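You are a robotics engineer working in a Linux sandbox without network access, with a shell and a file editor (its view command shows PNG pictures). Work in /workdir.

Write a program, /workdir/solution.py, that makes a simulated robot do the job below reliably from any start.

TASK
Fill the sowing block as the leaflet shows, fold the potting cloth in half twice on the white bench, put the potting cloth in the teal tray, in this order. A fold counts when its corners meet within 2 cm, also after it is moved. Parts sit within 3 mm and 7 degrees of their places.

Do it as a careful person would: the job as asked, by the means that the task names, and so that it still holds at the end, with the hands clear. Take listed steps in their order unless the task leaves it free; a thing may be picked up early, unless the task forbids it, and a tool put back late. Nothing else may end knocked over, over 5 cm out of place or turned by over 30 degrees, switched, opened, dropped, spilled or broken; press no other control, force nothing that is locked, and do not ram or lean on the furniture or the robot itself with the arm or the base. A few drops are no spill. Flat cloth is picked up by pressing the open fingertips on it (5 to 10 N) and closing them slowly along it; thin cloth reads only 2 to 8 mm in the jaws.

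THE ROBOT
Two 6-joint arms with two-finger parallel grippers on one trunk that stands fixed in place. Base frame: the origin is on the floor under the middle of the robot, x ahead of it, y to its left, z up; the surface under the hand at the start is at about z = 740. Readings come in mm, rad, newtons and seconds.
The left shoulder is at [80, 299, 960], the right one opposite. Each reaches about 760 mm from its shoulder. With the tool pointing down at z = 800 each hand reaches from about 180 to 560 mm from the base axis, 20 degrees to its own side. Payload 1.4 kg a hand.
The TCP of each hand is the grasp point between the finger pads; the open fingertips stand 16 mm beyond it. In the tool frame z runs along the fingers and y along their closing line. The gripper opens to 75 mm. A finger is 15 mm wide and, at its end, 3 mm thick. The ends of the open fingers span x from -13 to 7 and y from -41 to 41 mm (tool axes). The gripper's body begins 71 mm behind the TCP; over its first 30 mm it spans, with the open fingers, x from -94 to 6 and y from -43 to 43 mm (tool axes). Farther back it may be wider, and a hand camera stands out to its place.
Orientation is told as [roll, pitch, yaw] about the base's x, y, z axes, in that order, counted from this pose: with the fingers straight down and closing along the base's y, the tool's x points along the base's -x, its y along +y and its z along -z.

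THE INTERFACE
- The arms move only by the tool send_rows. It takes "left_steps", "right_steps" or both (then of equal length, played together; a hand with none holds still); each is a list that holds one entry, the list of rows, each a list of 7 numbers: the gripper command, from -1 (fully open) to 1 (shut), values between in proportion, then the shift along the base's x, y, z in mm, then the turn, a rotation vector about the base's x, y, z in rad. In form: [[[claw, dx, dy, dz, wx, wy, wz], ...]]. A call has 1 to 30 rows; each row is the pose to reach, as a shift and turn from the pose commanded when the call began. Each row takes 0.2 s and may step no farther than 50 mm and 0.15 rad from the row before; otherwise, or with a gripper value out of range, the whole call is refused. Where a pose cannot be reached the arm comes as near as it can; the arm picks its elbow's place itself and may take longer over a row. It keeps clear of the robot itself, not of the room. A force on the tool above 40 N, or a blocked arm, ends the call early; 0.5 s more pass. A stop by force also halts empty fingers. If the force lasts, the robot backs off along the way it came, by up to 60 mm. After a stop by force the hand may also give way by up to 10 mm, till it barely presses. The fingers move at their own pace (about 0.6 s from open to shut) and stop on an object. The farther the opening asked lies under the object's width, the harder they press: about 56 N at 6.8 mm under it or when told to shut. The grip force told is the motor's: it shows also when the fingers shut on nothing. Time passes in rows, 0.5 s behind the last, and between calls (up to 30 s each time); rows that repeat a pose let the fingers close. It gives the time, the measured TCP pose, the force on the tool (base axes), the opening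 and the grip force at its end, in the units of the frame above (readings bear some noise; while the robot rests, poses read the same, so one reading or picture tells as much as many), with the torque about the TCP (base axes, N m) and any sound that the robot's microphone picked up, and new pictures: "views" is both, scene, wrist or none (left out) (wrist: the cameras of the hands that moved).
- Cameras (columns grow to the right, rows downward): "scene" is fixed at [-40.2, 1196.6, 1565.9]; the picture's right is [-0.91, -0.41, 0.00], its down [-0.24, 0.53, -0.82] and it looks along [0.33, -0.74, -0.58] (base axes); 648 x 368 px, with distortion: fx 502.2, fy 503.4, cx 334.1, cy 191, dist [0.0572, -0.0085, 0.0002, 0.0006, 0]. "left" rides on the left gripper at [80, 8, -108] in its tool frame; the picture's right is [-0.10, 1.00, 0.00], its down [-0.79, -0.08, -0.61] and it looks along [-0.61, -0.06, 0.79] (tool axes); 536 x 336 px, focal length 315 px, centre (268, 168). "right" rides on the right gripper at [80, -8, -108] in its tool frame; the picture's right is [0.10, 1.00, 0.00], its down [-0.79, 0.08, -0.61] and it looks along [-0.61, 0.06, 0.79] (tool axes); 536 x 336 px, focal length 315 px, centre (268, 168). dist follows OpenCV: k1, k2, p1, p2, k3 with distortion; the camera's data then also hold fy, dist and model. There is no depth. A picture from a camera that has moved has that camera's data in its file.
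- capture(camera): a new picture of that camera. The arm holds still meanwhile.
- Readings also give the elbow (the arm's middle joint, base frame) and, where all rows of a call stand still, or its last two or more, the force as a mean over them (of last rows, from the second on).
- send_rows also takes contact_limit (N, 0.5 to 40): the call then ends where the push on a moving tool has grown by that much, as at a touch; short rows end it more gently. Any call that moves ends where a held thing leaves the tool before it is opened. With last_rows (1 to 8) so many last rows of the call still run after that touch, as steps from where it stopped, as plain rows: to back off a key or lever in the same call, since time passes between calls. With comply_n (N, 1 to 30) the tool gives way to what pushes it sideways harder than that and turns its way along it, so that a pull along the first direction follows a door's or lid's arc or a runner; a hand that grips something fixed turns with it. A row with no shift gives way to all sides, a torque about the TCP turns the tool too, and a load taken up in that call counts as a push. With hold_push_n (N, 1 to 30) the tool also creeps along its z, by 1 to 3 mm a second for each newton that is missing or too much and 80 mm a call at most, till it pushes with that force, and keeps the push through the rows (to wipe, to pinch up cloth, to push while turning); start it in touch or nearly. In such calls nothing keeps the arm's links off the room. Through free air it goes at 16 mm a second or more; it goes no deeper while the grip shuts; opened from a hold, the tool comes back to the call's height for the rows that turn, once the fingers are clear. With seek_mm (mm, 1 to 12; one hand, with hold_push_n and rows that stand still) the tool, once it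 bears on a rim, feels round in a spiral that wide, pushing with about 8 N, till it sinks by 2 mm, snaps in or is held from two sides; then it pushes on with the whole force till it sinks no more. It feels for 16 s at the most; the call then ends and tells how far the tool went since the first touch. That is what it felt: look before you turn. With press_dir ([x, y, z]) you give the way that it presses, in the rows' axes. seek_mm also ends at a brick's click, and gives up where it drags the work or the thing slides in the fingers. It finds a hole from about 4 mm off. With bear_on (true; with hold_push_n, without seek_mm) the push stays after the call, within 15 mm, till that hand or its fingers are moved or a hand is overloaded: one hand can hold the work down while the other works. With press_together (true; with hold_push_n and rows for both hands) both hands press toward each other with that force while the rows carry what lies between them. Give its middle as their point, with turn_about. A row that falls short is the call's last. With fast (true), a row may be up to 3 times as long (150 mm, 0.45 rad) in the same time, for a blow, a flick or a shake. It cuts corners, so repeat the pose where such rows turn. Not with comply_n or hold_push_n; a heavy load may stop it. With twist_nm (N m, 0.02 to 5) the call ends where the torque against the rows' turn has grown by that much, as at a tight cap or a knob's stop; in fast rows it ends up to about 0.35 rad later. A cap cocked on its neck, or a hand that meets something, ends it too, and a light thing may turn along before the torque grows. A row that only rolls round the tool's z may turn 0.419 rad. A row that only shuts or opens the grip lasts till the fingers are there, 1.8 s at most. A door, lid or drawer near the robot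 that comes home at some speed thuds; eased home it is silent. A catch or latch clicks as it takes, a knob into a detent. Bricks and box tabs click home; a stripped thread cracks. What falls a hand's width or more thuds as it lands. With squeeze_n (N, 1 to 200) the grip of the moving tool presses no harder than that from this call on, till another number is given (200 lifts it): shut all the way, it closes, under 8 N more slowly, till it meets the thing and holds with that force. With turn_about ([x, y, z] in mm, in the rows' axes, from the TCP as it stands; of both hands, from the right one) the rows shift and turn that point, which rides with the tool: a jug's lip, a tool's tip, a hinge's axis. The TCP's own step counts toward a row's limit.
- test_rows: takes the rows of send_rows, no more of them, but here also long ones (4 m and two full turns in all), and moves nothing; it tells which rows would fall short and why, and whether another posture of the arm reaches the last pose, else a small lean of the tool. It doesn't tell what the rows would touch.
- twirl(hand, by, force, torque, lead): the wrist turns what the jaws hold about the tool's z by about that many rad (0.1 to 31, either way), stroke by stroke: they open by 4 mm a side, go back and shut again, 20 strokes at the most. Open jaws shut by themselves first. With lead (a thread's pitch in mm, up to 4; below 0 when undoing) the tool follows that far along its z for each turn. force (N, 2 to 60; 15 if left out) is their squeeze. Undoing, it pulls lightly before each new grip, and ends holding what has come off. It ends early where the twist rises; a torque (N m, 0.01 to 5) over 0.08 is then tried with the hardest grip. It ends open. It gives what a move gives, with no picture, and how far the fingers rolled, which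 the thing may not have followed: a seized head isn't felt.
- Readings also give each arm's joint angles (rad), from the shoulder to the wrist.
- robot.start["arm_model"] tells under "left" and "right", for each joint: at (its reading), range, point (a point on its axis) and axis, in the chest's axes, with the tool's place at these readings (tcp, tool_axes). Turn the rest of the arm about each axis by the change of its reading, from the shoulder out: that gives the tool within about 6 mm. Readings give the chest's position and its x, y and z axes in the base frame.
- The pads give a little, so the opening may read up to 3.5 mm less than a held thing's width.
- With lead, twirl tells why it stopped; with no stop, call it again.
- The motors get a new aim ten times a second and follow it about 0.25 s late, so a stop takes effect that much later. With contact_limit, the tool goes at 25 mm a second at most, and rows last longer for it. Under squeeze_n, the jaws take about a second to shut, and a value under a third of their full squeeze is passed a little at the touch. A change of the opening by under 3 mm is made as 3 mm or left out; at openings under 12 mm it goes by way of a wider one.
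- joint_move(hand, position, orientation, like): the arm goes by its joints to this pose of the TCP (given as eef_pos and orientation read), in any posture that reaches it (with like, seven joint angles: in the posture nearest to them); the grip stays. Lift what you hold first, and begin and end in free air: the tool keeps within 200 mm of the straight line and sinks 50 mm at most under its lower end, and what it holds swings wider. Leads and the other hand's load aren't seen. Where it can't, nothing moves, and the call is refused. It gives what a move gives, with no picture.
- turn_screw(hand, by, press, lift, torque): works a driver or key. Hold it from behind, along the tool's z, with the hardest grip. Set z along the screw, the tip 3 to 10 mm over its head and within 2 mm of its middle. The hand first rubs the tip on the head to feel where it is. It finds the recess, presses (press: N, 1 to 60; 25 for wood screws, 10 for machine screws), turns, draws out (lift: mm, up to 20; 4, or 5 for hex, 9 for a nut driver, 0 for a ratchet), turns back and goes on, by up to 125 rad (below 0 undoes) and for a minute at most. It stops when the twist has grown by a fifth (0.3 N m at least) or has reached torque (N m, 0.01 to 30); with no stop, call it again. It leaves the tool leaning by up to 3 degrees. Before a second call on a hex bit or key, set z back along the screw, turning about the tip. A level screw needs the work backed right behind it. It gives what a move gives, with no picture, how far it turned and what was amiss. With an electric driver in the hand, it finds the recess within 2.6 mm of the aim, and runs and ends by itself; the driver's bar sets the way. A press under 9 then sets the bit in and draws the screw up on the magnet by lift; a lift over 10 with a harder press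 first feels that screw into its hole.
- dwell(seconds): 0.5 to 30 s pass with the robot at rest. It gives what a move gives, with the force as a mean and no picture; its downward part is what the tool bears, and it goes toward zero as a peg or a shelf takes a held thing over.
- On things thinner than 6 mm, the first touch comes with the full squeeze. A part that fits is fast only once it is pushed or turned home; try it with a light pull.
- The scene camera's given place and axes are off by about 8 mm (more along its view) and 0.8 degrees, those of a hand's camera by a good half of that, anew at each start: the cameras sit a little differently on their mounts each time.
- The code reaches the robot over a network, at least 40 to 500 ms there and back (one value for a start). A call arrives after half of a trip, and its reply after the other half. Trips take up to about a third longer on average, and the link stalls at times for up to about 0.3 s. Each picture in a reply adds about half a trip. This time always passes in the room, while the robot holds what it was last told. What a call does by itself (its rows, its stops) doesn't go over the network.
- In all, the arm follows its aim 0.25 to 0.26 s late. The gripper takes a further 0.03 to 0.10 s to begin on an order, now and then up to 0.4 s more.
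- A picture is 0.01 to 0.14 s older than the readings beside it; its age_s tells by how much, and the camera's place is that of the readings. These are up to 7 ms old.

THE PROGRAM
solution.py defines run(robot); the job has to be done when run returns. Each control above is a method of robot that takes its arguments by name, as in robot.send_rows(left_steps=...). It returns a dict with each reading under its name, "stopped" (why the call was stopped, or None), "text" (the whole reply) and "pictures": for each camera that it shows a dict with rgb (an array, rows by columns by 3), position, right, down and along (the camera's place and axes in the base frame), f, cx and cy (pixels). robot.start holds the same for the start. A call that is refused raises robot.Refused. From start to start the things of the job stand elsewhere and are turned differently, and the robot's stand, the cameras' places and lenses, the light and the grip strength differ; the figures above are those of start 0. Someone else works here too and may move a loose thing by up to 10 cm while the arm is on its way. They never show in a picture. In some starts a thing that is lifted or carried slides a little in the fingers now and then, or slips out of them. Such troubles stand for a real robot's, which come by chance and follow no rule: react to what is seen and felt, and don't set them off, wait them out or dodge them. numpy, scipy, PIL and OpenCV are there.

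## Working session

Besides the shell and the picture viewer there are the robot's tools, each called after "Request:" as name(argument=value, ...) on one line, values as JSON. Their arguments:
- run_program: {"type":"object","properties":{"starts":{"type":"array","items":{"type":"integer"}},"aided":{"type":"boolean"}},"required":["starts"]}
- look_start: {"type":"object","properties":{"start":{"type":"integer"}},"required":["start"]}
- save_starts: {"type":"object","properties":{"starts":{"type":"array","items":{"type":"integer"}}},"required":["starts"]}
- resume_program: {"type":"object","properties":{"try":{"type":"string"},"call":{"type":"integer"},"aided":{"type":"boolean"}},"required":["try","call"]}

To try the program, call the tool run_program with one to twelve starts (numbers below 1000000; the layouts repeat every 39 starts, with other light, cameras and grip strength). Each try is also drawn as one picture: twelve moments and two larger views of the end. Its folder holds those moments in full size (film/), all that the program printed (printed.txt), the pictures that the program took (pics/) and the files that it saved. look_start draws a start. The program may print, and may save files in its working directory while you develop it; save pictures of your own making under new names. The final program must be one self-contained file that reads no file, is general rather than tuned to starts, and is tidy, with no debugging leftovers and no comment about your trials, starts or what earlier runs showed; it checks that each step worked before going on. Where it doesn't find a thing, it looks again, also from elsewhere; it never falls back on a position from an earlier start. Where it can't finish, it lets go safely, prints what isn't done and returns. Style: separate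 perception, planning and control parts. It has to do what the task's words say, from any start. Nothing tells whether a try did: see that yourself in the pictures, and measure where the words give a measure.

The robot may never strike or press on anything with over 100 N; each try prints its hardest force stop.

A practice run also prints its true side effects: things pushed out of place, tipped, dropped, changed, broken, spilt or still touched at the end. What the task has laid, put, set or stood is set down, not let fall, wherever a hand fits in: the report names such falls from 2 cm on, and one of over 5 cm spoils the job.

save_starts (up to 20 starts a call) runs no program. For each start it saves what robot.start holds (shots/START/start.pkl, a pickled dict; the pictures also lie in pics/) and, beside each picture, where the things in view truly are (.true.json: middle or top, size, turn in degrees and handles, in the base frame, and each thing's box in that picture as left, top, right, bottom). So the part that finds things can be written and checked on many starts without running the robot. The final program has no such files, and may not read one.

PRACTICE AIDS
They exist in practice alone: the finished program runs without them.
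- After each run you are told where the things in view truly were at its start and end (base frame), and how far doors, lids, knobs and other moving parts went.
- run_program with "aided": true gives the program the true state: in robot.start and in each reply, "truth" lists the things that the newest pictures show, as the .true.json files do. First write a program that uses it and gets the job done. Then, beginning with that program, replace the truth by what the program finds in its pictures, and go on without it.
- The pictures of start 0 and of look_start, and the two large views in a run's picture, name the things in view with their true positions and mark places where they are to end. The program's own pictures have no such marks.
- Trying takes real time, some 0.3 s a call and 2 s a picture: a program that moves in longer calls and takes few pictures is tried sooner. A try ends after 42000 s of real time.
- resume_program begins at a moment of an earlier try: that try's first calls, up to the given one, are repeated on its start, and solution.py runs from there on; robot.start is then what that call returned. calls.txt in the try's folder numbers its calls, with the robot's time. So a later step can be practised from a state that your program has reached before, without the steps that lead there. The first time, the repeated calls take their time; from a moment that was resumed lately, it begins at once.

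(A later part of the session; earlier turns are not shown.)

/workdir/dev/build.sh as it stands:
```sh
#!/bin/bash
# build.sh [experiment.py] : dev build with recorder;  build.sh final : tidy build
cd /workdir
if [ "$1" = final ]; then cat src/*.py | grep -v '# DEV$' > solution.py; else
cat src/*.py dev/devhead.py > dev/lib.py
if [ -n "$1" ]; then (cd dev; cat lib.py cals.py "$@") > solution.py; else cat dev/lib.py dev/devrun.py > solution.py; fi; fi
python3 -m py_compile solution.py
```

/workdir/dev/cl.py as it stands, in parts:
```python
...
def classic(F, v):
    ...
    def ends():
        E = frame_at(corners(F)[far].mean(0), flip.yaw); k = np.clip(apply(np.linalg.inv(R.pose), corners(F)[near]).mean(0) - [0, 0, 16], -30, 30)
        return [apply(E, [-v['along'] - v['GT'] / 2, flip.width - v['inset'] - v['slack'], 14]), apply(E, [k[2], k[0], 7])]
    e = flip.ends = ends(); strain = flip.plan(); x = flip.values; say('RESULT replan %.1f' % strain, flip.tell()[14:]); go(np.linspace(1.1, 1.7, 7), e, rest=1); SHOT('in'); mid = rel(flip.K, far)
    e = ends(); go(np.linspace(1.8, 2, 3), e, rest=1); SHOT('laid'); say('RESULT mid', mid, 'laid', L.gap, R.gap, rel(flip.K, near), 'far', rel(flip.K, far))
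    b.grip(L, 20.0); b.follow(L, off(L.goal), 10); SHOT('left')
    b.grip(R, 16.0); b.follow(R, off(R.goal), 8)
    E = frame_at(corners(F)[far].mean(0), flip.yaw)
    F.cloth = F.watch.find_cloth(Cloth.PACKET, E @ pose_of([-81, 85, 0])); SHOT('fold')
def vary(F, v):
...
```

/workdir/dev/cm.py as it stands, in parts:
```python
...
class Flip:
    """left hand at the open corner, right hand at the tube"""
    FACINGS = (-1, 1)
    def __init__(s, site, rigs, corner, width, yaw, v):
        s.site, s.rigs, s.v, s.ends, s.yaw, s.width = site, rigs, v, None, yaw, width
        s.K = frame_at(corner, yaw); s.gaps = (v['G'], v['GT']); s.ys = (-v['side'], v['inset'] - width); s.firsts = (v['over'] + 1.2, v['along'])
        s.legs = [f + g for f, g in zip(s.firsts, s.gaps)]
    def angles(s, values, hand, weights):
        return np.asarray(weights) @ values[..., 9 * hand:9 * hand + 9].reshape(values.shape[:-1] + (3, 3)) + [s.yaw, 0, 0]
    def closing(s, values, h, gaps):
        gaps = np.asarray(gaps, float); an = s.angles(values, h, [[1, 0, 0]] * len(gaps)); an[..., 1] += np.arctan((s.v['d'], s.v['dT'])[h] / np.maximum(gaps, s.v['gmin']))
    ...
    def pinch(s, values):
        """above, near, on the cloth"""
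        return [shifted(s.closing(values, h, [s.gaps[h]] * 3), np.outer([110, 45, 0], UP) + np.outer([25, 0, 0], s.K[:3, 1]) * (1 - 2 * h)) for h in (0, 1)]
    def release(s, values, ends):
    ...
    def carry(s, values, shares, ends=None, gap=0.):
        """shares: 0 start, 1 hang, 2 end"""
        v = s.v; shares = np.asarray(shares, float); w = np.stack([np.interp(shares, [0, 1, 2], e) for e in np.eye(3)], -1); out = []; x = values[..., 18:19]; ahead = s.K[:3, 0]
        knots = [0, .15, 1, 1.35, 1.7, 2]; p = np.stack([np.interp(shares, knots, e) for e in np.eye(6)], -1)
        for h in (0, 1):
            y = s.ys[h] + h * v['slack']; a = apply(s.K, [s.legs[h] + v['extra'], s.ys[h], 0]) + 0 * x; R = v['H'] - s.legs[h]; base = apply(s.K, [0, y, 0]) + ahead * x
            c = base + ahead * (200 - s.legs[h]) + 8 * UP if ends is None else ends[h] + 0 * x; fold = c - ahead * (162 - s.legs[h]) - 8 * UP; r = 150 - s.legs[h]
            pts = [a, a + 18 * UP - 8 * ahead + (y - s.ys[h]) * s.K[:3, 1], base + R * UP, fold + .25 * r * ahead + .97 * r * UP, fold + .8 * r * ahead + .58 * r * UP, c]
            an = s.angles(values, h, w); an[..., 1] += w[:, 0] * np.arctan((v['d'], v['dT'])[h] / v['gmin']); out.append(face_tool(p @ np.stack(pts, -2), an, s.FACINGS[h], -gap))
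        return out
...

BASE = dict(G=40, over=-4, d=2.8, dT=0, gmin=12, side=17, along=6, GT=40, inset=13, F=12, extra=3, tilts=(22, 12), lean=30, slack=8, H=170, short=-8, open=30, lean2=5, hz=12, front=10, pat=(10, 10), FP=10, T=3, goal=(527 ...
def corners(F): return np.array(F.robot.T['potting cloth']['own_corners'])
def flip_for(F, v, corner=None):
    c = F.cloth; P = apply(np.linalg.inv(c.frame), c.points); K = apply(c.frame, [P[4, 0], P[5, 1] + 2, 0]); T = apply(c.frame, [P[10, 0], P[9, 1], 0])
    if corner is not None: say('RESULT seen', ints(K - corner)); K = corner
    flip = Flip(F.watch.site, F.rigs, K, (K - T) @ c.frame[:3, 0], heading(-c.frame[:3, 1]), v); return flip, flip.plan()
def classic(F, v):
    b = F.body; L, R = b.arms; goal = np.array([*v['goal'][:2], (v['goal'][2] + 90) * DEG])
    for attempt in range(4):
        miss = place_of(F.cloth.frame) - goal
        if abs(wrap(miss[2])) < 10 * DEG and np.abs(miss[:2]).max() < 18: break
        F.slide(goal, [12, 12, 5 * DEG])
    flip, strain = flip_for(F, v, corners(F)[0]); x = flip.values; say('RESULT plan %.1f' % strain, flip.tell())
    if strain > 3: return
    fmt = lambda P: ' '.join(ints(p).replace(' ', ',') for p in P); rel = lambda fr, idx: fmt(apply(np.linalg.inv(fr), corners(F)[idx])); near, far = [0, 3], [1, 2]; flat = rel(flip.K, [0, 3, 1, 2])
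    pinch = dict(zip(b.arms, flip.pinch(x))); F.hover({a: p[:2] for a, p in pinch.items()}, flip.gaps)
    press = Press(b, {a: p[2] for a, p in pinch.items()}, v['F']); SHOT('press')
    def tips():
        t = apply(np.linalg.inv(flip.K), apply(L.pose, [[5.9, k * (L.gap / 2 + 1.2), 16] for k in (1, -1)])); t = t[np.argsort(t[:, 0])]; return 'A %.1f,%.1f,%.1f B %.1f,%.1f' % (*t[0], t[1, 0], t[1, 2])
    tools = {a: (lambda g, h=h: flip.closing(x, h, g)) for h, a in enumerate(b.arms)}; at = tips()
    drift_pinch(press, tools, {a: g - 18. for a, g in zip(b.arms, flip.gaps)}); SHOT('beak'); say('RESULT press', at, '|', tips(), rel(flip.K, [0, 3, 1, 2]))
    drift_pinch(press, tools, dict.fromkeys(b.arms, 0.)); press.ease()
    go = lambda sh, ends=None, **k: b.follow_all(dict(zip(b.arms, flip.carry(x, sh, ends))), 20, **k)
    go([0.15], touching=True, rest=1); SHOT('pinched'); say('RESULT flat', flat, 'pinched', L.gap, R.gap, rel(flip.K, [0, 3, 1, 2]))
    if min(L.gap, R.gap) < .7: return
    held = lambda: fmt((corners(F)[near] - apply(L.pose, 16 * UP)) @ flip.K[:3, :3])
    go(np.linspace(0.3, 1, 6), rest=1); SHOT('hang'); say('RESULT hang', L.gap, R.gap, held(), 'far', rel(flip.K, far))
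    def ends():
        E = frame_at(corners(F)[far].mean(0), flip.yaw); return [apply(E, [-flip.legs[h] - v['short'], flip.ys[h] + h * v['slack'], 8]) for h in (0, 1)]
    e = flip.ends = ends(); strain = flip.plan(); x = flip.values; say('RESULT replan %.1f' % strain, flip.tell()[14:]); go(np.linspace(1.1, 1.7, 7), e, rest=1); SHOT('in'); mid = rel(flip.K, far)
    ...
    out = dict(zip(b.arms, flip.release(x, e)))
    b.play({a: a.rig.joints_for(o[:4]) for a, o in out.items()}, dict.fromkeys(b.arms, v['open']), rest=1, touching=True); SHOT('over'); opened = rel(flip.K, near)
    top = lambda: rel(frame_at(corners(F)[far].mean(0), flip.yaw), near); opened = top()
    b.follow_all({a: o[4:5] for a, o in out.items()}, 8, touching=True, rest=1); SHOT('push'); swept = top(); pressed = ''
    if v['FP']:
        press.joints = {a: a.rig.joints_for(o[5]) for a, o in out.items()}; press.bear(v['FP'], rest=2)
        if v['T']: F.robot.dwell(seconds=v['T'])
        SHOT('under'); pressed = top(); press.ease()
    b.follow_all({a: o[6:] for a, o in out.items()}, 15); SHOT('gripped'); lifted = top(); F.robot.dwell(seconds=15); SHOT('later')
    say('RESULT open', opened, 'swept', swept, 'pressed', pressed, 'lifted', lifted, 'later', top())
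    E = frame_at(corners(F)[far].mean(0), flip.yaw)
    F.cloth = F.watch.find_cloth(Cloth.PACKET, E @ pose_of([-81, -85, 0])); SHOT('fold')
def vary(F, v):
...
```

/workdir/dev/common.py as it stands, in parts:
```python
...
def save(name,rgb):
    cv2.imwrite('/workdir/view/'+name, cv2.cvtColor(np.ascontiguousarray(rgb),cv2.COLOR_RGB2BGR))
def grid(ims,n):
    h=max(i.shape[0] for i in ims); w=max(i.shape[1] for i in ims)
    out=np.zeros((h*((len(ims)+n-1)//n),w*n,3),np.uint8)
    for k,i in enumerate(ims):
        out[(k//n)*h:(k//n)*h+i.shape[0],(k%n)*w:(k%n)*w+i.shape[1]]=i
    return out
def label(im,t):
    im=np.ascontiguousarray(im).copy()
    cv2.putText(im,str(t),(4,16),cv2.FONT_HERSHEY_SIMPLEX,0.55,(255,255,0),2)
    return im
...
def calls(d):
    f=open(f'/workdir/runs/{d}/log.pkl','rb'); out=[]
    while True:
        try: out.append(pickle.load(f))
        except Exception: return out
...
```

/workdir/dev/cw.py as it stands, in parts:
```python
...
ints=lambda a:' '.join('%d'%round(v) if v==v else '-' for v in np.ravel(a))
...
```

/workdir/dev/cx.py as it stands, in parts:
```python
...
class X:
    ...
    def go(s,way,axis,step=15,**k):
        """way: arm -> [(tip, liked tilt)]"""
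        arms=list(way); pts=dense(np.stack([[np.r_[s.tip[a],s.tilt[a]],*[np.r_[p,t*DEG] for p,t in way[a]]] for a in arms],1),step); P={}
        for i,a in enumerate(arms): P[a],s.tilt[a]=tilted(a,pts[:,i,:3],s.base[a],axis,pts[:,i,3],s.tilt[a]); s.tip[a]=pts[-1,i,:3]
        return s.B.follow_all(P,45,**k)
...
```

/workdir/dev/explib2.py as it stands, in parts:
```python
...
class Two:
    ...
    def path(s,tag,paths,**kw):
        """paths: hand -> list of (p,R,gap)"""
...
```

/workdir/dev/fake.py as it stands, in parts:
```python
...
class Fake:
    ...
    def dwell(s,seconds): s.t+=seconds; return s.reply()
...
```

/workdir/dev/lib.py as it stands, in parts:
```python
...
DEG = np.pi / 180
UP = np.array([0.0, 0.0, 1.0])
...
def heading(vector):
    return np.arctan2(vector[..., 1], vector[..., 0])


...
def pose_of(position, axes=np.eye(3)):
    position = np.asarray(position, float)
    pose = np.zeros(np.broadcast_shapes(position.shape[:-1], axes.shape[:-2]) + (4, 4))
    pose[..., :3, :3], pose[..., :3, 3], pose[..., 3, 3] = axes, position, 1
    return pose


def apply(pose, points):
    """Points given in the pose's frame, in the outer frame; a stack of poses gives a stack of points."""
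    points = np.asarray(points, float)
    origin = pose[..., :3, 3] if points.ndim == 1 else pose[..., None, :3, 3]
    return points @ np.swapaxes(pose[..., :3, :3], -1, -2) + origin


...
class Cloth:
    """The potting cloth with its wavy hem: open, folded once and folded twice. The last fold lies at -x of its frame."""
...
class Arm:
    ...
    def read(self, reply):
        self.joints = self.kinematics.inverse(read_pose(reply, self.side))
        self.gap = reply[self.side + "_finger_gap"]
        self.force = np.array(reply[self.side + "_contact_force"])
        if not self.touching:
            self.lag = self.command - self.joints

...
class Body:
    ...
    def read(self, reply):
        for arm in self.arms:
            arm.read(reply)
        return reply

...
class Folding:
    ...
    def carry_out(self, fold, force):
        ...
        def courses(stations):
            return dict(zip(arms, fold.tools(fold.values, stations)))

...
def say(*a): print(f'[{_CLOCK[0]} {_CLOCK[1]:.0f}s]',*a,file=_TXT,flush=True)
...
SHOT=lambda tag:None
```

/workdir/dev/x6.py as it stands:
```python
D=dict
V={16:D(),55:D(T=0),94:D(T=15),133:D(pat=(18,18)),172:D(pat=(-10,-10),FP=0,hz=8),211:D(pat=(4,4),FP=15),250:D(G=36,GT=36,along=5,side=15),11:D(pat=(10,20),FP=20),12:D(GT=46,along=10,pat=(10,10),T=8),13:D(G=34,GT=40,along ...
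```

View /workdir/view/a.png

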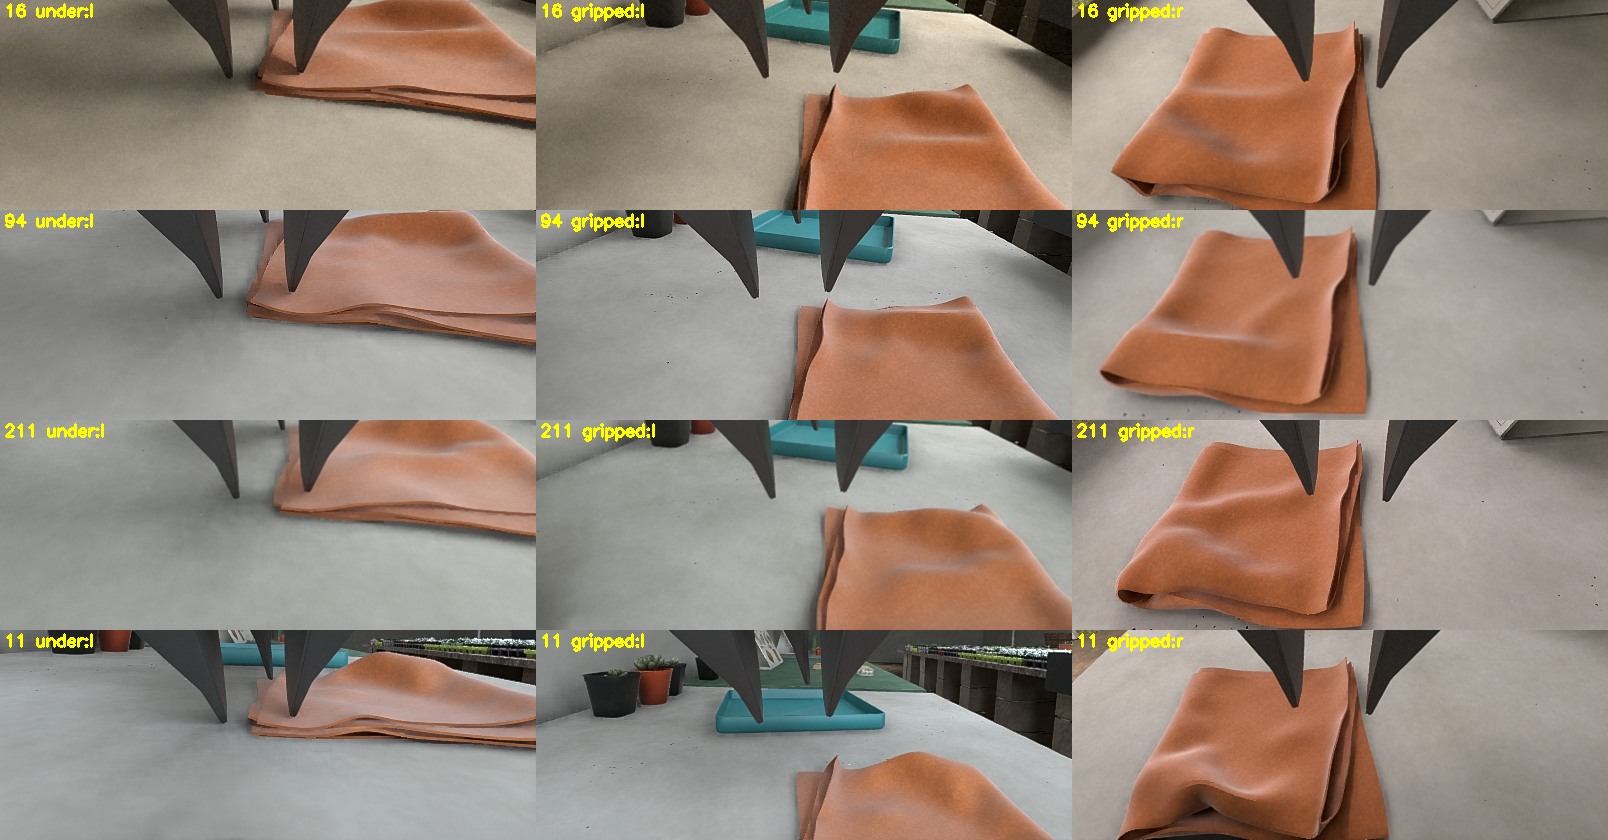

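```bash
cd /workdir; python3 - <<'E'
import sys; sys.path.insert(0,'dev')
open('dev/t63.py','w').write('''"""t63.py runs tag:cam... : tight crops round the fingertips"""
from common import *; import re,sys
ims=[]; tags=sys.argv[2:]; runs=sys.argv[1].split(','); runs=[r if '_' in r else runs[0].split('_')[0]+'_start'+r for r in runs]
for t in tags:
    for run in runs:
        log=open(f'/workdir/runs/{run}/log.txt').read(); L=calls(run); tag,cam=t.split(':')
        m=[m for m in re.finditer(r'SHOT (\\S+) (\\d+) (.*) top',log) if m.group(1)==tag][-1]; n=int(m.group(2)); side='left' if cam=='l' else 'right'
        p=L[n+(1 if cam=='l' else 2)][2]['pictures'][side]; im=p['rgb'][::-1,::-1][150:250,200:350].astype(float); im=(im*170/np.percentile(im,80)).clip(0,255).astype(np.uint8)
        ims.append(label(cv2.resize(im,None,fx=1.75,fy=1.75,interpolation=cv2.INTER_CUBIC),run.split('start')[1]+' '+t))
save('a.png',grid(ims,len(runs)))
''')
E
python3 dev/t63.py 055_start16,12,172,133,55,250 press:l beak:l pinched:l hang:l laid:l
```

```text
(no output)
```

View /workdir/view/a.png

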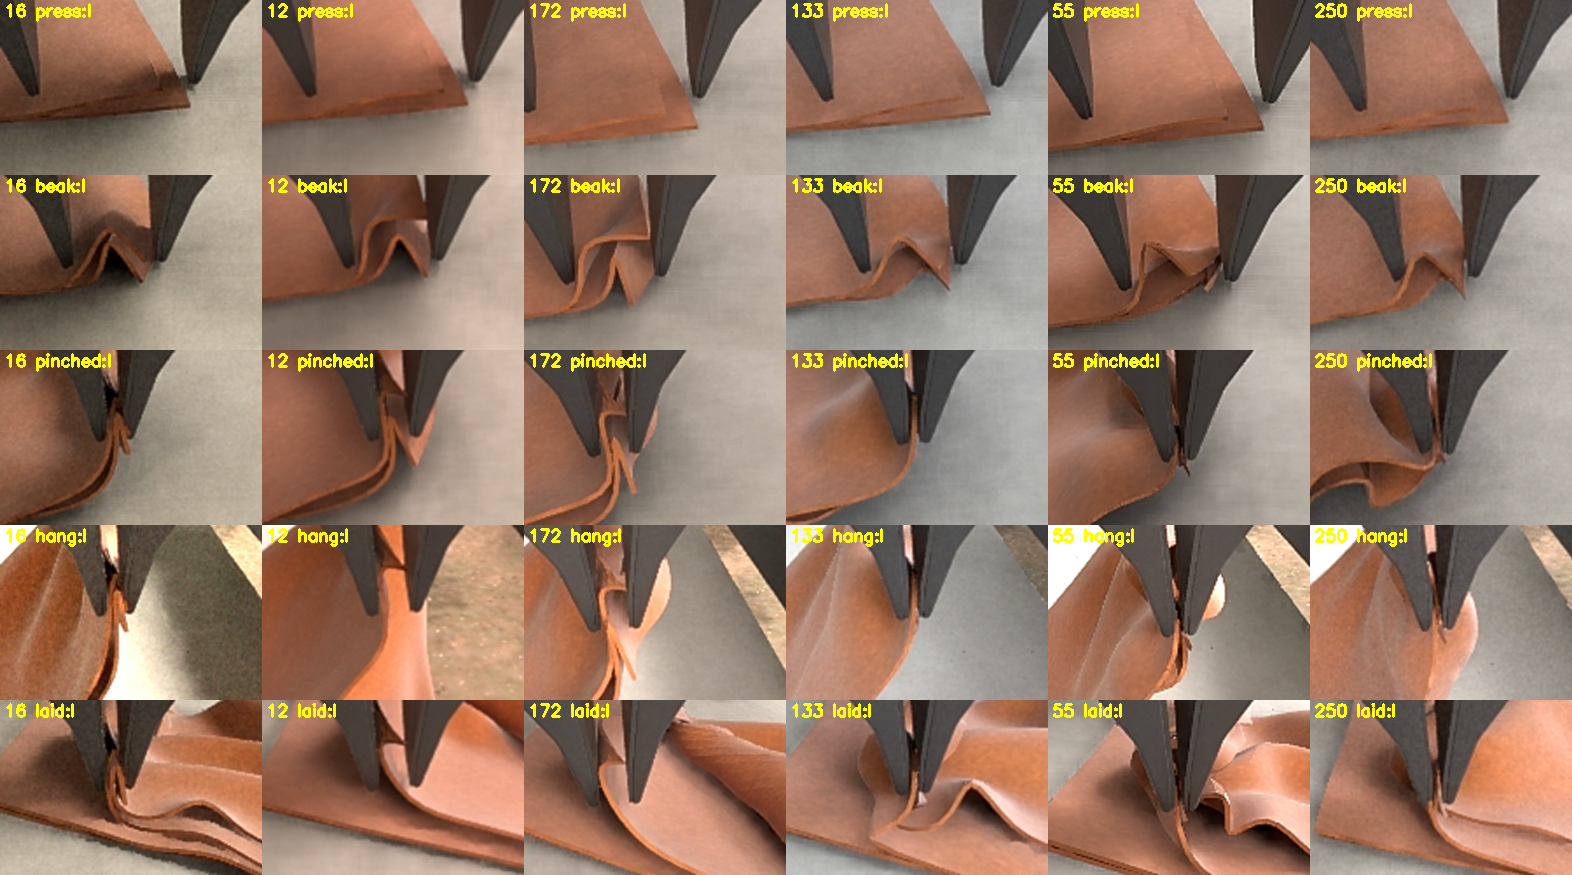

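```bash
cd /workdir/dev; cp cm.py cm_left.py; python3 - <<'E'
s=open('cm.py').read()
s=s.replace("FACINGS = (-1, 1)","FACINGS = (1, -1)")
s=s.replace("s.ys = (-v['side'], v['inset'] - width)","s.ys = (v['side'], width - v['inset'])")
s=s.replace("s.K[:3, 1]) * (1 - 2 * h))","s.K[:3, 1]) * (2 * h - 1))")
s=s.replace("y = s.ys[h] + h * v['slack']","y = s.ys[h] - h * v['slack']").replace("flip.ys[h] + h * v['slack']","flip.ys[h] - h * v['slack']")
s=s.replace("K = apply(c.frame, [P[4, 0], P[5, 1] + 2, 0]); T = apply(c.frame, [P[10, 0], P[9, 1], 0])","K = apply(c.frame, [P[0, 0], P[19, 1] - 2, 0]); T = apply(c.frame, [P[14, 0], P[15, 1], 0])")
s=s.replace("Flip(F.watch.site, F.rigs, K, (K - T) @ c.frame[:3, 0], heading(-c.frame[:3, 1]), v)","Flip(F.watch.site, F.rigs[::-1], K, (K - T) @ c.frame[:3, 0], heading(c.frame[:3, 1]), v)")
s=s.replace("b = F.body; L, R = b.arms; goal = np.array([*v['goal'][:2], (v['goal'][2] + 90) * DEG])","b = F.body; arms = L, R = b.arms[::-1]; goal = np.array([*v['goal'][:2], (v['goal'][2] - 90) * DEG])")
a=s.index("def classic"); s=s[:a]+s[a:].replace("zip(b.arms","zip(arms").replace("enumerate(b.arms)","enumerate(arms)")
s=s.replace("def corners(F): return np.array(F.robot.T['potting cloth']['own_corners'])","def corners(F): return np.array(F.robot.T['potting cloth']['own_corners'])[[2, 0, 3, 1]] * [1, 1, 1]")
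s=s.replace("say('RESULT seen', ints(K - corner)); K = corner","say('RESULT seen', ints(K - corner)); K = corner * [1, 1, 0] + Cloth.TOP * UP")
s=s.replace("E @ pose_of([-81, -85, 0])","E @ pose_of([-81, 85, 0])")
s=s.replace("G=40, over=-4","G=47, over=-4").replace("along=6, GT=40","along=6, GT=42").replace("short=-8, open=30, lean2=5, hz=12, front=10, pat=(10, 10), FP=10, T=3","short=-10, open=30, lean2=5, hz=12, front=10, pat=(3, 3), FP=15, T=0").replace("goal=(527, -106, 0)","goal=(527, -70, 0)")
s=s.replace("; lifted = top(); F.robot.dwell(seconds=15); SHOT('later')","; lifted = top()").replace(", 'later', top())",")")
open('cm.py','w').write(s)
open('x6.py','w').write('''D=dict
V={16:D(),55:D(G=44),94:D(G=50),133:D(short=-15,pat=(-2,-2)),172:D(side=21),211:D(G=44,d=2,side=14),250:D(short=-15,pat=(0,0),FP=22),11:D(G=50,side=21,d=3.3),12:D(G=46,over=-7,d=2.5),13:D(F=16,d=2.2)}
''')
E
cat t58.py; ./build.sh cw.py cm.py x6.py && python3 t58.py 16 | tail -5
```

```text
"""dry run of the classic fold"""
import sys; args=sys.argv[1:]; exec(open('/workdir/dev/fake.py').read().split("if __name__")[0])
from solution import DEG
tr=lambda o,f:S.Trace(o,f,np.zeros(20)); S.Watch.find_cloth=lambda s,o,f:tr(o,f); S.Watch.unmoved=lambda *a:True; S.say=lambda *a: print(*a) if str(a[0]).startswith(('RESULT plan','RESULT rep','slide','STOP','plan')) else None
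for n in map(int,args):
    l=LAY[n%39]; r=Fake(n); F=S.setup(r); S.SHOT=lambda t:None; c=l['C'].mean(0); t=l['tray']
    def survey(s): s.edge=max(160,l['edge']); s.tray=tr(S.Tray.OUTER,S.frame_at(t[:2],t[2]*DEG)); return tr(S.Cloth.OPEN,S.frame_at(c,0))
    S.Watch.survey=survey; S.corners=lambda F:S.apply(F.cloth.frame,[[84,y,0] for y in (lambda e:(162,e,e,162))(-162 if F.body.right.pose[2,3]<800 and F.body.right.pose[0,3]<420 or F.body.right.gap>10 else 0)])
    S.vary(F,S.V[n]); F.run(); print(n,'done',round(r.t),'room',round(r.wr))
slide 0 1.2 [491.97 -86.67 -92.89  -3.3  116.2   68.27   5.03  50.25]
slide 1 0.8 [521.93 -89.23 -94.43  -1.1   13.6  160.7    7.32  15.17]
slide 1 0.2 [522.66 -84.29 -95.88  -0.11 -50.05  91.23   0.     0.65]
RESULT plan 14.6 -21 0 59 -22 -40 18 -16 -29 43 75 0 78 4 6 10 28 -22 46 -306 left[0, 2]=1.8 right[3, 8]=14.6
16 done 104 room 98
```

```bash
cd /workdir/dev; sed -i 's/(lambda e:(162,e,e,162))(-162 if/(lambda e:(-162,e,e,-162))(162 if/' t58.py; sed -i 's/goal=(527, -70, 0)/goal=(520, -100, 0)/' cm.py; ./build.sh cw.py cm.py x6.py && python3 t58.py 16 12 | tail -12
```

```text
plan 0.2 [308, -75, 1, 13, 12, 13, 12, 0, 0, 13, 1, 19, 20]
slide 0 1.0 [ 500.05 -108.92  -88.56  -14.08   98.29   40.34  -12.58   48.98]
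slide 1 0.1 [ 519.02 -102.85  -90.28  -11.71    1.12  158.47    9.53   10.76]
RESULT plan 0.3 0 0 24 0 -8 27 0 -30 24 0 0 19 0 -8 16 5 -23 22 -105 
CLOSE 47 0 2 8 |CLOSE 48 0 13 8 |RESULT replan 1.4  -2 -23 24 0 0 19 0 -8 16 19 -26 35 -105 right[12, 2]=1.4
16 done 133 room 8
plan 0.3 [318, -76, 1, 20, 13, 20, 13, 12, 6, 10, 7, 20, 20]
slide 1 1.7 [ 515.24 -104.78  -85.01   -0.55   73.33   95.95    6.42   28.02]
RESULT plan 0.4 0 0 25 1 -5 27 -1 -25 25 0 0 20 0 -5 17 4 -24 22 -89 
RESULT replan 1.1  -9 -19 27 0 0 20 0 -5 17 12 -25 32 -89 right[12, 2]=1.1
12 done 110 room 10
```

Request:
run_program(starts=[16,55,94,133,172,211,250,11,12,13], aided=true)

```text
start 16: the program ran to its end; ended at 308 s after 204 calls; force stops 0; side effects: none; picture: runs/056_start16/film.png
truly, at the start (base frame, mm): sowing block middle [499.0, 247.0, 754.0], turned -96.0 degrees; red seed tube middle [197.0, 170.0, 769.0], turned -68.0 degrees; yellow seed tube middle [308.0, 392.0, 769.0], turned 50.0 degrees; blue seed tube middle [356.0, 390.0, 769.0], turned -172.0 degrees; green seed tube middle [210.0, 452.0, 769.0], turned -107.0 degrees; purple seed tube middle [184.0, 294.0, 769.0], turned -54.0 degrees; soil tamper middle [307.0, 143.0, 775.0], turned 129.0 degrees; dust blower middle [359.0, 301.0, 782.0], turned -43.0 degrees; leaf brush middle [221.0, 356.0, 781.0], turned 102.0 degrees; dropper bottle middle [277.0, 293.0, 780.0], turned -9.0 degrees; seedling dibber middle [312.0, 219.0, 784.0], turned -116.0 degrees; potting cloth middle [379.0, -95.0, 741.0], its own corners [[187.0, 54.0, 742.0], [221.0, -268.0, 741.0], [562.0, -238.0, 741.0], [528.0, 84.0, 741.0]], 100% lying open; white bench top [498.0, -50.0, 740.0], turned -90.0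 degrees; teal tray top [497.0, -458.0, 744.0], turned -101.0 degrees
truly, at the end (base frame, mm): sowing block middle [499.0, 247.0, 754.0], turned -96.0 degrees; red seed tube middle [197.0, 170.0, 769.0], turned -68.0 degrees; yellow seed tube middle [308.0, 392.0, 769.0], turned 50.0 degrees; blue seed tube middle [356.0, 390.0, 769.0], turned -172.0 degrees; green seed tube middle [210.0, 452.0, 769.0], turned -107.0 degrees; purple seed tube middle [184.0, 294.0, 769.0], turned -54.0 degrees; soil tamper middle [307.0, 143.0, 775.0], turned 129.0 degrees; dust blower middle [359.0, 301.0, 782.0], turned -43.0 degrees; leaf brush middle [221.0, 356.0, 781.0], turned 102.0 degrees; dropper bottle middle [277.0, 293.0, 780.0], turned -9.0 degrees; seedling dibber middle [312.0, 219.0, 784.0], turned -116.0 degrees; potting cloth middle [423.0, -113.0, 747.0], its own corners [[514.0, -179.0, 741.0], [461.0, -170.0, 770.0], [518.0, -175.0, 755.0], [506.0, -177.0, 743.0]], 27% lying open; white bench top [498.0, -50.0, 740.0], turned -90.0 degrees; teal tray top [497.0, -458.0, 744.0], turned -101.0 degrees

start 55: the program ran to its end; ended at 311 s after 203 calls; force stops 0; side effects: none; picture: runs/056_start55/film.png
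truly, at the start (base frame, mm): sowing block middle [499.0, 247.0, 754.0], turned -96.0 degrees; red seed tube middle [197.0, 170.0, 769.0], turned -68.0 degrees; yellow seed tube middle [308.0, 392.0, 769.0], turned 50.0 degrees; blue seed tube middle [356.0, 390.0, 769.0], turned -172.0 degrees; green seed tube middle [210.0, 452.0, 769.0], turned -107.0 degrees; purple seed tube middle [184.0, 294.0, 769.0], turned -54.0 degrees; soil tamper middle [307.0, 143.0, 775.0], turned 129.0 degrees; dust blower middle [359.0, 301.0, 782.0], turned -43.0 degrees; leaf brush middle [221.0, 356.0, 781.0], turned 102.0 degrees; dropper bottle middle [277.0, 293.0, 780.0], turned -9.0 degrees; seedling dibber middle [312.0, 219.0, 784.0], turned -116.0 degrees; potting cloth middle [379.0, -95.0, 741.0], its own corners [[187.0, 54.0, 742.0], [221.0, -268.0, 741.0], [562.0, -238.0, 741.0], [528.0, 84.0, 741.0]], 100% lying open; white bench top [498.0, -50.0, 740.0], turned -90.0 degrees; sowing leaflet middle [720.0, 210.0, 873.0], turned -87.0 degrees
truly, at the end (base frame, mm): sowing block middle [499.0, 247.0, 754.0], turned -96.0 degrees; yellow seed tube middle [308.0, 392.0, 769.0], turned 50.0 degrees; blue seed tube middle [356.0, 390.0, 769.0], turned -172.0 degrees; green seed tube middle [210.0, 452.0, 769.0], turned -107.0 degrees; purple seed tube middle [184.0, 294.0, 769.0], turned -54.0 degrees; soil tamper middle [307.0, 143.0, 775.0], turned 129.0 degrees; dust blower middle [359.0, 301.0, 782.0], turned -43.0 degrees; leaf brush middle [221.0, 356.0, 781.0], turned 102.0 degrees; dropper bottle middle [277.0, 293.0, 780.0], turned -9.0 degrees; seedling dibber middle [312.0, 219.0, 784.0], turned -116.0 degrees; potting cloth middle [408.0, -106.0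, 746.0], its own corners [[491.0, -180.0, 741.0], [454.0, -169.0, 762.0], [496.0, -183.0, 750.0], [479.0, -181.0, 742.0]], 27% lying open; white bench top [498.0, -50.0, 740.0], turned -90.0 degrees; teal tray top [497.0, -458.0, 744.0], turned -101.0 degrees; sowing leaflet middle [720.0, 210.0, 873.0], turned -87.0 degrees

start 94: the program ran to its end; ended at 305 s after 206 calls; force stops 0; side effects: none; picture: runs/056_start94/film.png
truly, at the start (base frame, mm): sowing block middle [499.0, 247.0, 754.0], turned -96.0 degrees; red seed tube middle [197.0, 170.0, 769.0], turned -68.0 degrees; yellow seed tube middle [308.0, 392.0, 769.0], turned 50.0 degrees; blue seed tube middle [356.0, 390.0, 769.0], turned -172.0 degrees; green seed tube middle [210.0, 452.0, 769.0], turned -107.0 degrees; purple seed tube middle [184.0, 294.0, 769.0], turned -54.0 degrees; soil tamper middle [307.0, 143.0, 775.0], turned 129.0 degrees; dust blower middle [359.0, 301.0, 782.0], turned -43.0 degrees; leaf brush middle [221.0, 356.0, 781.0], turned 102.0 degrees; dropper bottle middle [277.0, 293.0, 780.0], turned -9.0 degrees; seedling dibber middle [312.0, 219.0, 784.0], turned -116.0 degrees; potting cloth middle [379.0, -95.0, 741.0], its own corners [[187.0, 54.0, 742.0], [221.0, -268.0, 741.0], [562.0, -238.0, 741.0], [528.0, 84.0, 741.0]], 100% lying open; white bench top [498.0, -50.0, 740.0], turned -90.0 degrees
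truly, at the end (base frame, mm): sowing block middle [499.0, 247.0, 754.0], turned -96.0 degrees; red seed tube middle [197.0, 170.0, 769.0], turned -68.0 degrees; yellow seed tube middle [308.0, 392.0, 769.0], turned 50.0 degrees; green seed tube middle [210.0, 452.0, 769.0], turned -107.0 degrees; purple seed tube middle [184.0, 294.0, 769.0], turned -54.0 degrees; soil tamper middle [307.0, 143.0, 775.0], turned 129.0 degrees; dust blower middle [359.0, 301.0, 782.0], turned -43.0 degrees; leaf brush middle [221.0, 356.0, 781.0], turned 102.0 degrees; dropper bottle middle [277.0, 293.0, 780.0], turned -9.0 degrees; seedling dibber middle [312.0, 219.0, 784.0], turned -116.0 degrees; potting cloth middle [399.0, -126.0, 747.0], its own corners [[482.0, -206.0, 741.0], [454.0, -207.0, 761.0], [477.0, -212.0, 751.0], [470.0, -207.0, 743.0]], 27% lying open; white bench top [498.0, -50.0, 740.0], turned -90.0 degrees; teal tray top [497.0, -458.0, 744.0], turned -101.0 degrees; teal tray middle [497.0, -458.0, 752.0], turned -101.0 degrees

start 133: the program ran to its end; ended at 317 s after 162 calls; force stops 0; side effects: potting cloth is still touched; picture: runs/056_start133/film.png
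truly, at the start (base frame, mm): sowing block middle [499.0, 247.0, 754.0], turned -96.0 degrees; red seed tube middle [197.0, 170.0, 769.0], turned -68.0 degrees; yellow seed tube middle [308.0, 392.0, 769.0], turned 50.0 degrees; blue seed tube middle [356.0, 390.0, 769.0], turned -172.0 degrees; green seed tube middle [210.0, 452.0, 769.0], turned -107.0 degrees; purple seed tube middle [184.0, 294.0, 769.0], turned -54.0 degrees; soil tamper middle [307.0, 143.0, 775.0], turned 129.0 degrees; dust blower middle [359.0, 301.0, 782.0], turned -43.0 degrees; leaf brush middle [221.0, 356.0, 781.0], turned 102.0 degrees; dropper bottle middle [277.0, 293.0, 780.0], turned -9.0 degrees; seedling dibber middle [312.0, 219.0, 784.0], turned -116.0 degrees; potting cloth middle [379.0, -95.0, 741.0], its own corners [[187.0, 54.0, 742.0], [221.0, -268.0, 741.0], [562.0, -238.0, 741.0], [528.0, 84.0, 741.0]], 100% lying open; white bench top [498.0, -50.0, 740.0], turned -90.0 degrees; teal tray top [497.0, -458.0, 744.0], turned -101.0 degrees
truly, at the end (base frame, mm): sowing block middle [499.0, 247.0, 754.0], turned -96.0 degrees; red seed tube middle [197.0, 170.0, 769.0], turned -68.0 degrees; yellow seed tube middle [308.0, 392.0, 769.0], turned 50.0 degrees; blue seed tube middle [356.0, 390.0, 769.0], turned -172.0 degrees; green seed tube middle [210.0, 452.0, 769.0], turned -107.0 degrees; purple seed tube middle [184.0, 294.0, 769.0], turned -54.0 degrees; soil tamper middle [307.0, 143.0, 775.0], turned 129.0 degrees; dust blower middle [359.0, 301.0, 782.0], turned -43.0 degrees; leaf brush middle [221.0, 356.0, 781.0], turned 102.0 degrees; dropper bottle middle [277.0, 293.0, 780.0], turned -9.0 degrees; seedling dibber middle [312.0, 219.0, 784.0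], turned -116.0 degrees; potting cloth middle [508.0, -103.0, 745.0], its own corners [[680.0, -159.0, 741.0], [400.0, -187.0, 764.0], [400.0, -190.0, 760.0], [673.0, -159.0, 743.0]], 48% lying open; white bench top [498.0, -50.0, 740.0], turned -90.0 degrees; teal tray middle [497.0, -458.0, 752.0], turned -101.0 degrees; sowing leaflet middle [720.0, 210.0, 873.0], turned -87.0 degrees; potted blunt-leaved haworthia middle [778.0, -390.0, 778.0], turned -95.0 degrees

start 172: the program ran to its end; ended at 339 s after 191 calls; force stops 0; side effects: none; picture: runs/056_start172/film.png
truly, at the start (base frame, mm): sowing block middle [499.0, 247.0, 754.0], turned -96.0 degrees; red seed tube middle [197.0, 170.0, 769.0], turned -68.0 degrees; yellow seed tube middle [308.0, 392.0, 769.0], turned 50.0 degrees; blue seed tube middle [356.0, 390.0, 769.0], turned -172.0 degrees; green seed tube middle [210.0, 452.0, 769.0], turned -107.0 degrees; purple seed tube middle [184.0, 294.0, 769.0], turned -54.0 degrees; soil tamper middle [307.0, 143.0, 775.0], turned 129.0 degrees; dust blower middle [359.0, 301.0, 782.0], turned -43.0 degrees; leaf brush middle [221.0, 356.0, 781.0], turned 102.0 degrees; dropper bottle middle [277.0, 293.0, 780.0], turned -9.0 degrees; seedling dibber middle [312.0, 219.0, 784.0], turned -116.0 degrees; potting cloth middle [379.0, -95.0, 741.0], its own corners [[187.0, 54.0, 742.0], [221.0, -268.0, 741.0], [562.0, -238.0, 741.0], [528.0, 84.0, 741.0]], 100% lying open; white bench top [498.0, -50.0, 740.0], turned -90.0 degrees; sowing leaflet middle [720.0, 210.0, 873.0], turned -87.0 degrees
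truly, at the end (base frame, mm): sowing block middle [499.0, 247.0, 754.0], turned -96.0 degrees; red seed tube middle [197.0, 170.0, 769.0], turned -68.0 degrees; yellow seed tube middle [308.0, 392.0, 769.0], turned 50.0 degrees; blue seed tube middle [356.0, 390.0, 769.0], turned -172.0 degrees; green seed tube middle [210.0, 452.0, 769.0], turned -107.0 degrees; purple seed tube middle [184.0, 294.0, 769.0], turned -54.0 degrees; soil tamper middle [307.0, 143.0, 775.0], turned 129.0 degrees; dust blower middle [359.0, 301.0, 782.0], turned -43.0 degrees; leaf brush middle [221.0, 356.0, 781.0], turned 102.0 degrees; dropper bottle middle [277.0, 293.0, 780.0], turned -9.0 degrees; seedling dibber middle [312.0, 219.0, 784.0], turned -116.0 degrees; potting cloth middle [396.0, -95.0, 747.0], its own corners [[493.0, -178.0, 741.0], [293.0, -93.0, 744.0], [482.0, -177.0, 754.0], [485.0, -176.0, 743.0]], 28% lying open; white bench top [498.0, -50.0, 740.0], turned -90.0 degrees; teal tray top [497.0, -458.0, 744.0], turned -101.0 degrees; sowing leaflet middle [720.0, 210.0, 873.0], turned -87.0 degrees

start 211: the program ran to its end; ended at 262 s after 167 calls; force stops 0; side effects: potting cloth is still touched; picture: runs/056_start211/film.png
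truly, at the start (base frame, mm): sowing block middle [499.0, 247.0, 754.0], turned -96.0 degrees; red seed tube middle [197.0, 170.0, 769.0], turned -68.0 degrees; yellow seed tube middle [308.0, 392.0, 769.0], turned 50.0 degrees; blue seed tube middle [356.0, 390.0, 769.0], turned -172.0 degrees; green seed tube middle [210.0, 452.0, 769.0], turned -107.0 degrees; purple seed tube middle [184.0, 294.0, 769.0], turned -54.0 degrees; soil tamper middle [307.0, 143.0, 775.0], turned 129.0 degrees; dust blower middle [359.0, 301.0, 782.0], turned -43.0 degrees; leaf brush middle [221.0, 356.0, 781.0], turned 102.0 degrees; dropper bottle middle [277.0, 293.0, 780.0], turned -9.0 degrees; seedling dibber middle [312.0, 219.0, 784.0], turned -116.0 degrees; potting cloth middle [379.0, -95.0, 741.0], its own corners [[187.0, 54.0, 742.0], [221.0, -268.0, 741.0], [562.0, -238.0, 741.0], [528.0, 84.0, 741.0]], 100% lying open; white bench top [498.0, -50.0, 740.0], turned -90.0 degrees
truly, at the end (base frame, mm): sowing block middle [499.0, 247.0, 754.0], turned -96.0 degrees; red seed tube middle [197.0, 170.0, 769.0], turned -68.0 degrees; yellow seed tube middle [308.0, 392.0, 769.0], turned 50.0 degrees; blue seed tube middle [356.0, 390.0, 769.0], turned -172.0 degrees; green seed tube middle [210.0, 452.0, 769.0], turned -107.0 degrees; purple seed tube middle [184.0, 294.0, 769.0], turned -54.0 degrees; soil tamper middle [373.0, 151.0, 775.0], turned 124.0 degrees; dust blower middle [359.0, 301.0, 782.0], turned -43.0 degrees; leaf brush middle [221.0, 356.0, 781.0], turned 102.0 degrees; dropper bottle middle [277.0, 293.0, 780.0], turned -9.0 degrees; seedling dibber middle [312.0, 219.0, 784.0], turned -116.0 degrees; potting cloth middle [513.0, -114.0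, 744.0], its own corners [[683.0, -193.0, 741.0], [383.0, -191.0, 763.0], [385.0, -190.0, 759.0], [671.0, -192.0, 743.0]], 50% lying open; white bench top [498.0, -50.0, 740.0], turned -90.0 degrees; teal tray middle [497.0, -458.0, 752.0], turned -101.0 degrees; sowing leaflet middle [720.0, 210.0, 873.0], turned -87.0 degrees; potted blunt-leaved haworthia middle [778.0, -390.0, 778.0], turned -95.0 degrees

start 250: the program ran to its end; ended at 315 s after 207 calls; force stops 0; side effects: none; picture: runs/056_start250/film.png
truly, at the start (base frame, mm): sowing block middle [499.0, 247.0, 754.0], turned -96.0 degrees; red seed tube middle [197.0, 170.0, 769.0], turned -68.0 degrees; yellow seed tube middle [308.0, 392.0, 769.0], turned 50.0 degrees; blue seed tube middle [356.0, 390.0, 769.0], turned -172.0 degrees; green seed tube middle [210.0, 452.0, 769.0], turned -107.0 degrees; purple seed tube middle [184.0, 294.0, 769.0], turned -54.0 degrees; soil tamper middle [307.0, 143.0, 775.0], turned 129.0 degrees; dust blower middle [359.0, 301.0, 782.0], turned -43.0 degrees; leaf brush middle [221.0, 356.0, 781.0], turned 102.0 degrees; dropper bottle middle [277.0, 293.0, 780.0], turned -9.0 degrees; seedling dibber middle [312.0, 219.0, 784.0], turned -116.0 degrees; potting cloth middle [379.0, -95.0, 741.0], its own corners [[187.0, 54.0, 742.0], [221.0, -268.0, 741.0], [562.0, -238.0, 741.0], [528.0, 84.0, 741.0]], 100% lying open; white bench top [498.0, -50.0, 740.0], turned -90.0 degrees; sowing leaflet middle [720.0, 210.0, 873.0], turned -87.0 degrees
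truly, at the end (base frame, mm): sowing block middle [499.0, 247.0, 754.0], turned -96.0 degrees; red seed tube middle [197.0, 170.0, 769.0], turned -68.0 degrees; yellow seed tube middle [308.0, 392.0, 769.0], turned 50.0 degrees; blue seed tube middle [356.0, 390.0, 769.0], turned -172.0 degrees; green seed tube middle [210.0, 452.0, 769.0], turned -107.0 degrees; purple seed tube middle [184.0, 294.0, 769.0], turned -54.0 degrees; soil tamper middle [307.0, 143.0, 775.0], turned 129.0 degrees; dust blower middle [359.0, 301.0, 782.0], turned -43.0 degrees; leaf brush middle [221.0, 356.0, 781.0], turned 102.0 degrees; dropper bottle middle [277.0, 293.0, 780.0], turned -9.0 degrees; seedling dibber middle [312.0, 219.0, 784.0], turned -116.0 degrees; potting cloth middle [412.0, -106.0, 746.0], its own corners [[512.0, -184.0, 741.0], [306.0, -120.0, 749.0], [523.0, -179.0, 750.0], [501.0, -183.0, 743.0]], 31% lying open; white bench top [498.0, -50.0, 740.0], turned -90.0 degrees; teal tray top [497.0, -458.0, 744.0], turned -101.0 degrees; sowing leaflet middle [720.0, 210.0, 873.0], turned -87.0 degrees; teal tray middle [497.0, -458.0, 752.0], turned -101.0 degrees

start 11: the program ran to its end; ended at 351 s after 203 calls; force stops 0; side effects: none; picture: runs/056_start11/film.png
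truly, at the start (base frame, mm): sowing block middle [598.0, 337.0, 754.0], turned -72.0 degrees; red seed tube middle [437.0, 446.0, 769.0], turned 99.0 degrees; yellow seed tube middle [401.0, 359.0, 769.0], turned -3.0 degrees; blue seed tube middle [552.0, 142.0, 769.0], turned 13.0 degrees; green seed tube middle [464.0, 218.0, 769.0], turned -7.0 degrees; purple seed tube middle [344.0, 147.0, 769.0], turned 26.0 degrees; soil tamper middle [332.0, 318.0, 775.0], turned -93.0 degrees; dust blower middle [287.0, 375.0, 782.0], turned 103.0 degrees; leaf brush middle [390.0, 304.0, 781.0], turned -36.0 degrees; dropper bottle middle [473.0, 120.0, 780.0], turned 164.0 degrees; seedling dibber middle [300.0, 211.0, 784.0], turned 17.0 degrees; potting cloth middle [457.0, -96.0, 741.0], its own corners [[272.0, 62.0, 742.0], [291.0, -261.0, 741.0], [634.0, -247.0, 741.0], [614.0, 76.0, 741.0]], 100% lying open; white bench top [598.0, -50.0, 740.0], turned -90.0 degrees; teal tray top [582.0, -432.0, 744.0], turned -78.0 degrees
truly, at the end (base frame, mm): sowing block middle [598.0, 337.0, 754.0], turned -72.0 degrees; red seed tube middle [437.0, 446.0, 769.0], turned 99.0 degrees; blue seed tube middle [552.0, 142.0, 769.0], turned 13.0 degrees; dropper bottle middle [473.0, 120.0, 780.0], turned 164.0 degrees; seedling dibber middle [300.0, 211.0, 784.0], turned 17.0 degrees; potting cloth middle [459.0, -111.0, 746.0], its own corners [[535.0, -185.0, 741.0], [538.0, -184.0, 761.0], [551.0, -183.0, 751.0], [529.0, -182.0, 743.0]], 28% lying open; white bench top [598.0, -50.0, 740.0], turned -90.0 degrees; teal tray top [582.0, -432.0, 744.0], turned -78.0 degrees

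start 12: the program ran to its end; ended at 267 s after 185 calls; force stops 0; side effects: none; picture: runs/056_start12/film.png
truly, at the start (base frame, mm): sowing block middle [676.0, 299.0, 754.0], turned -73.0 degrees; red seed tube middle [481.0, 439.0, 769.0], turned 110.0 degrees; yellow seed tube middle [379.0, 232.0, 769.0], turned 161.0 degrees; blue seed tube middle [474.0, 162.0, 769.0], turned 109.0 degrees; green seed tube middle [332.0, 110.0, 769.0], turned 102.0 degrees; purple seed tube middle [336.0, 291.0, 769.0], turned 71.0 degrees; soil tamper middle [529.0, 166.0, 775.0], turned 84.0 degrees; dust blower middle [478.0, 251.0, 782.0], turned -126.0 degrees; leaf brush middle [537.0, 346.0, 781.0], turned -121.0 degrees; dropper bottle middle [431.0, 111.0, 780.0], turned -172.0 degrees; seedling dibber middle [367.0, 346.0, 784.0], turned 129.0 degrees; potting cloth middle [532.0, -103.0, 741.0], its own corners [[341.0, 47.0, 742.0], [373.0, -275.0, 741.0], [714.0, -247.0, 741.0], [682.0, 75.0, 741.0]], 100% lying open; white bench top [648.0, -50.0, 740.0], turned -90.0 degrees; teal tray top [624.0, -404.0, 744.0], turned -89.0 degrees
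truly, at the end (base frame, mm): sowing block middle [676.0, 299.0, 754.0], turned -73.0 degrees; red seed tube middle [481.0, 439.0, 769.0], turned 110.0 degrees; blue seed tube middle [474.0, 162.0, 769.0], turned 109.0 degrees; green seed tube middle [332.0, 110.0, 769.0], turned 102.0 degrees; soil tamper middle [529.0, 166.0, 775.0], turned 84.0 degrees; dust blower middle [478.0, 251.0, 782.0], turned -126.0 degrees; leaf brush middle [537.0, 346.0, 781.0], turned -121.0 degrees; seedling dibber middle [367.0, 346.0, 784.0], turned 129.0 degrees; potting cloth middle [413.0, -121.0, 746.0], its own corners [[503.0, -192.0, 741.0], [482.0, -190.0, 754.0], [507.0, -190.0, 749.0], [494.0, -193.0, 743.0]], 28% lying open; white bench top [648.0, -50.0, 740.0], turned -90.0 degrees; teal tray top [624.0, -404.0, 744.0], turned -89.0 degrees; teal tray middle [624.0, -404.0, 752.0], turned -89.0 degrees

start 13: the program ran to its end; ended at 425 s after 223 calls; force stops 0; side effects: none; picture: runs/056_start13/film.png
truly, at the start (base frame, mm): sowing block middle [623.0, 280.0, 754.0], turned -88.0 degrees; red seed tube middle [672.0, 474.0, 769.0], turned 107.0 degrees; yellow seed tube middle [474.0, 239.0, 769.0], turned 177.0 degrees; blue seed tube middle [526.0, 207.0, 769.0], turned 41.0 degrees; green seed tube middle [496.0, 316.0, 769.0], turned -158.0 degrees; purple seed tube middle [453.0, 480.0, 769.0], turned 36.0 degrees; soil tamper middle [341.0, 192.0, 775.0], turned -159.0 degrees; dust blower middle [434.0, 379.0, 782.0], turned -24.0 degrees; leaf brush middle [400.0, 163.0, 781.0], turned -118.0 degrees; dropper bottle middle [465.0, 160.0, 780.0], turned 138.0 degrees; seedling dibber middle [386.0, 468.0, 784.0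], turned -163.0 degrees; potting cloth middle [562.0, -51.0, 741.0], its own corners [[371.0, 99.0, 742.0], [403.0, -223.0, 741.0], [744.0, -195.0, 741.0], [712.0, 127.0, 741.0]], 100% lying open; white bench top [648.0, 0.0, 740.0], turned -90.0 degrees; teal tray top [611.0, -352.0, 744.0], turned -95.0 degrees
truly, at the end (base frame, mm): sowing block middle [623.0, 280.0, 754.0], turned -88.0 degrees; red seed tube middle [672.0, 474.0, 769.0], turned 107.0 degrees; yellow seed tube middle [474.0, 239.0, 769.0], turned 177.0 degrees; blue seed tube middle [526.0, 207.0, 769.0], turned 41.0 degrees; green seed tube middle [496.0, 316.0, 769.0], turned -158.0 degrees; purple seed tube middle [453.0, 480.0, 769.0], turned 36.0 degrees; soil tamper middle [341.0, 192.0, 775.0], turned -159.0 degrees; dust blower middle [434.0, 379.0, 782.0], turned -24.0 degrees; leaf brush middle [400.0, 163.0, 781.0], turned -118.0 degrees; dropper bottle middle [465.0, 160.0, 780.0], turned 138.0 degrees; potting cloth middle [437.0, -111.0, 746.0], its own corners [[509.0, -198.0, 741.0], [492.0, -194.0, 752.0], [513.0, -197.0, 752.0], [492.0, -200.0, 742.0]], 28% lying open; white bench top [648.0, 0.0, 740.0], turned -90.0 degrees; teal tray top [611.0, -352.0, 744.0], turned -95.0 degrees; teal tray middle [611.0, -352.0, 752.0], turned -95.0 degrees
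```

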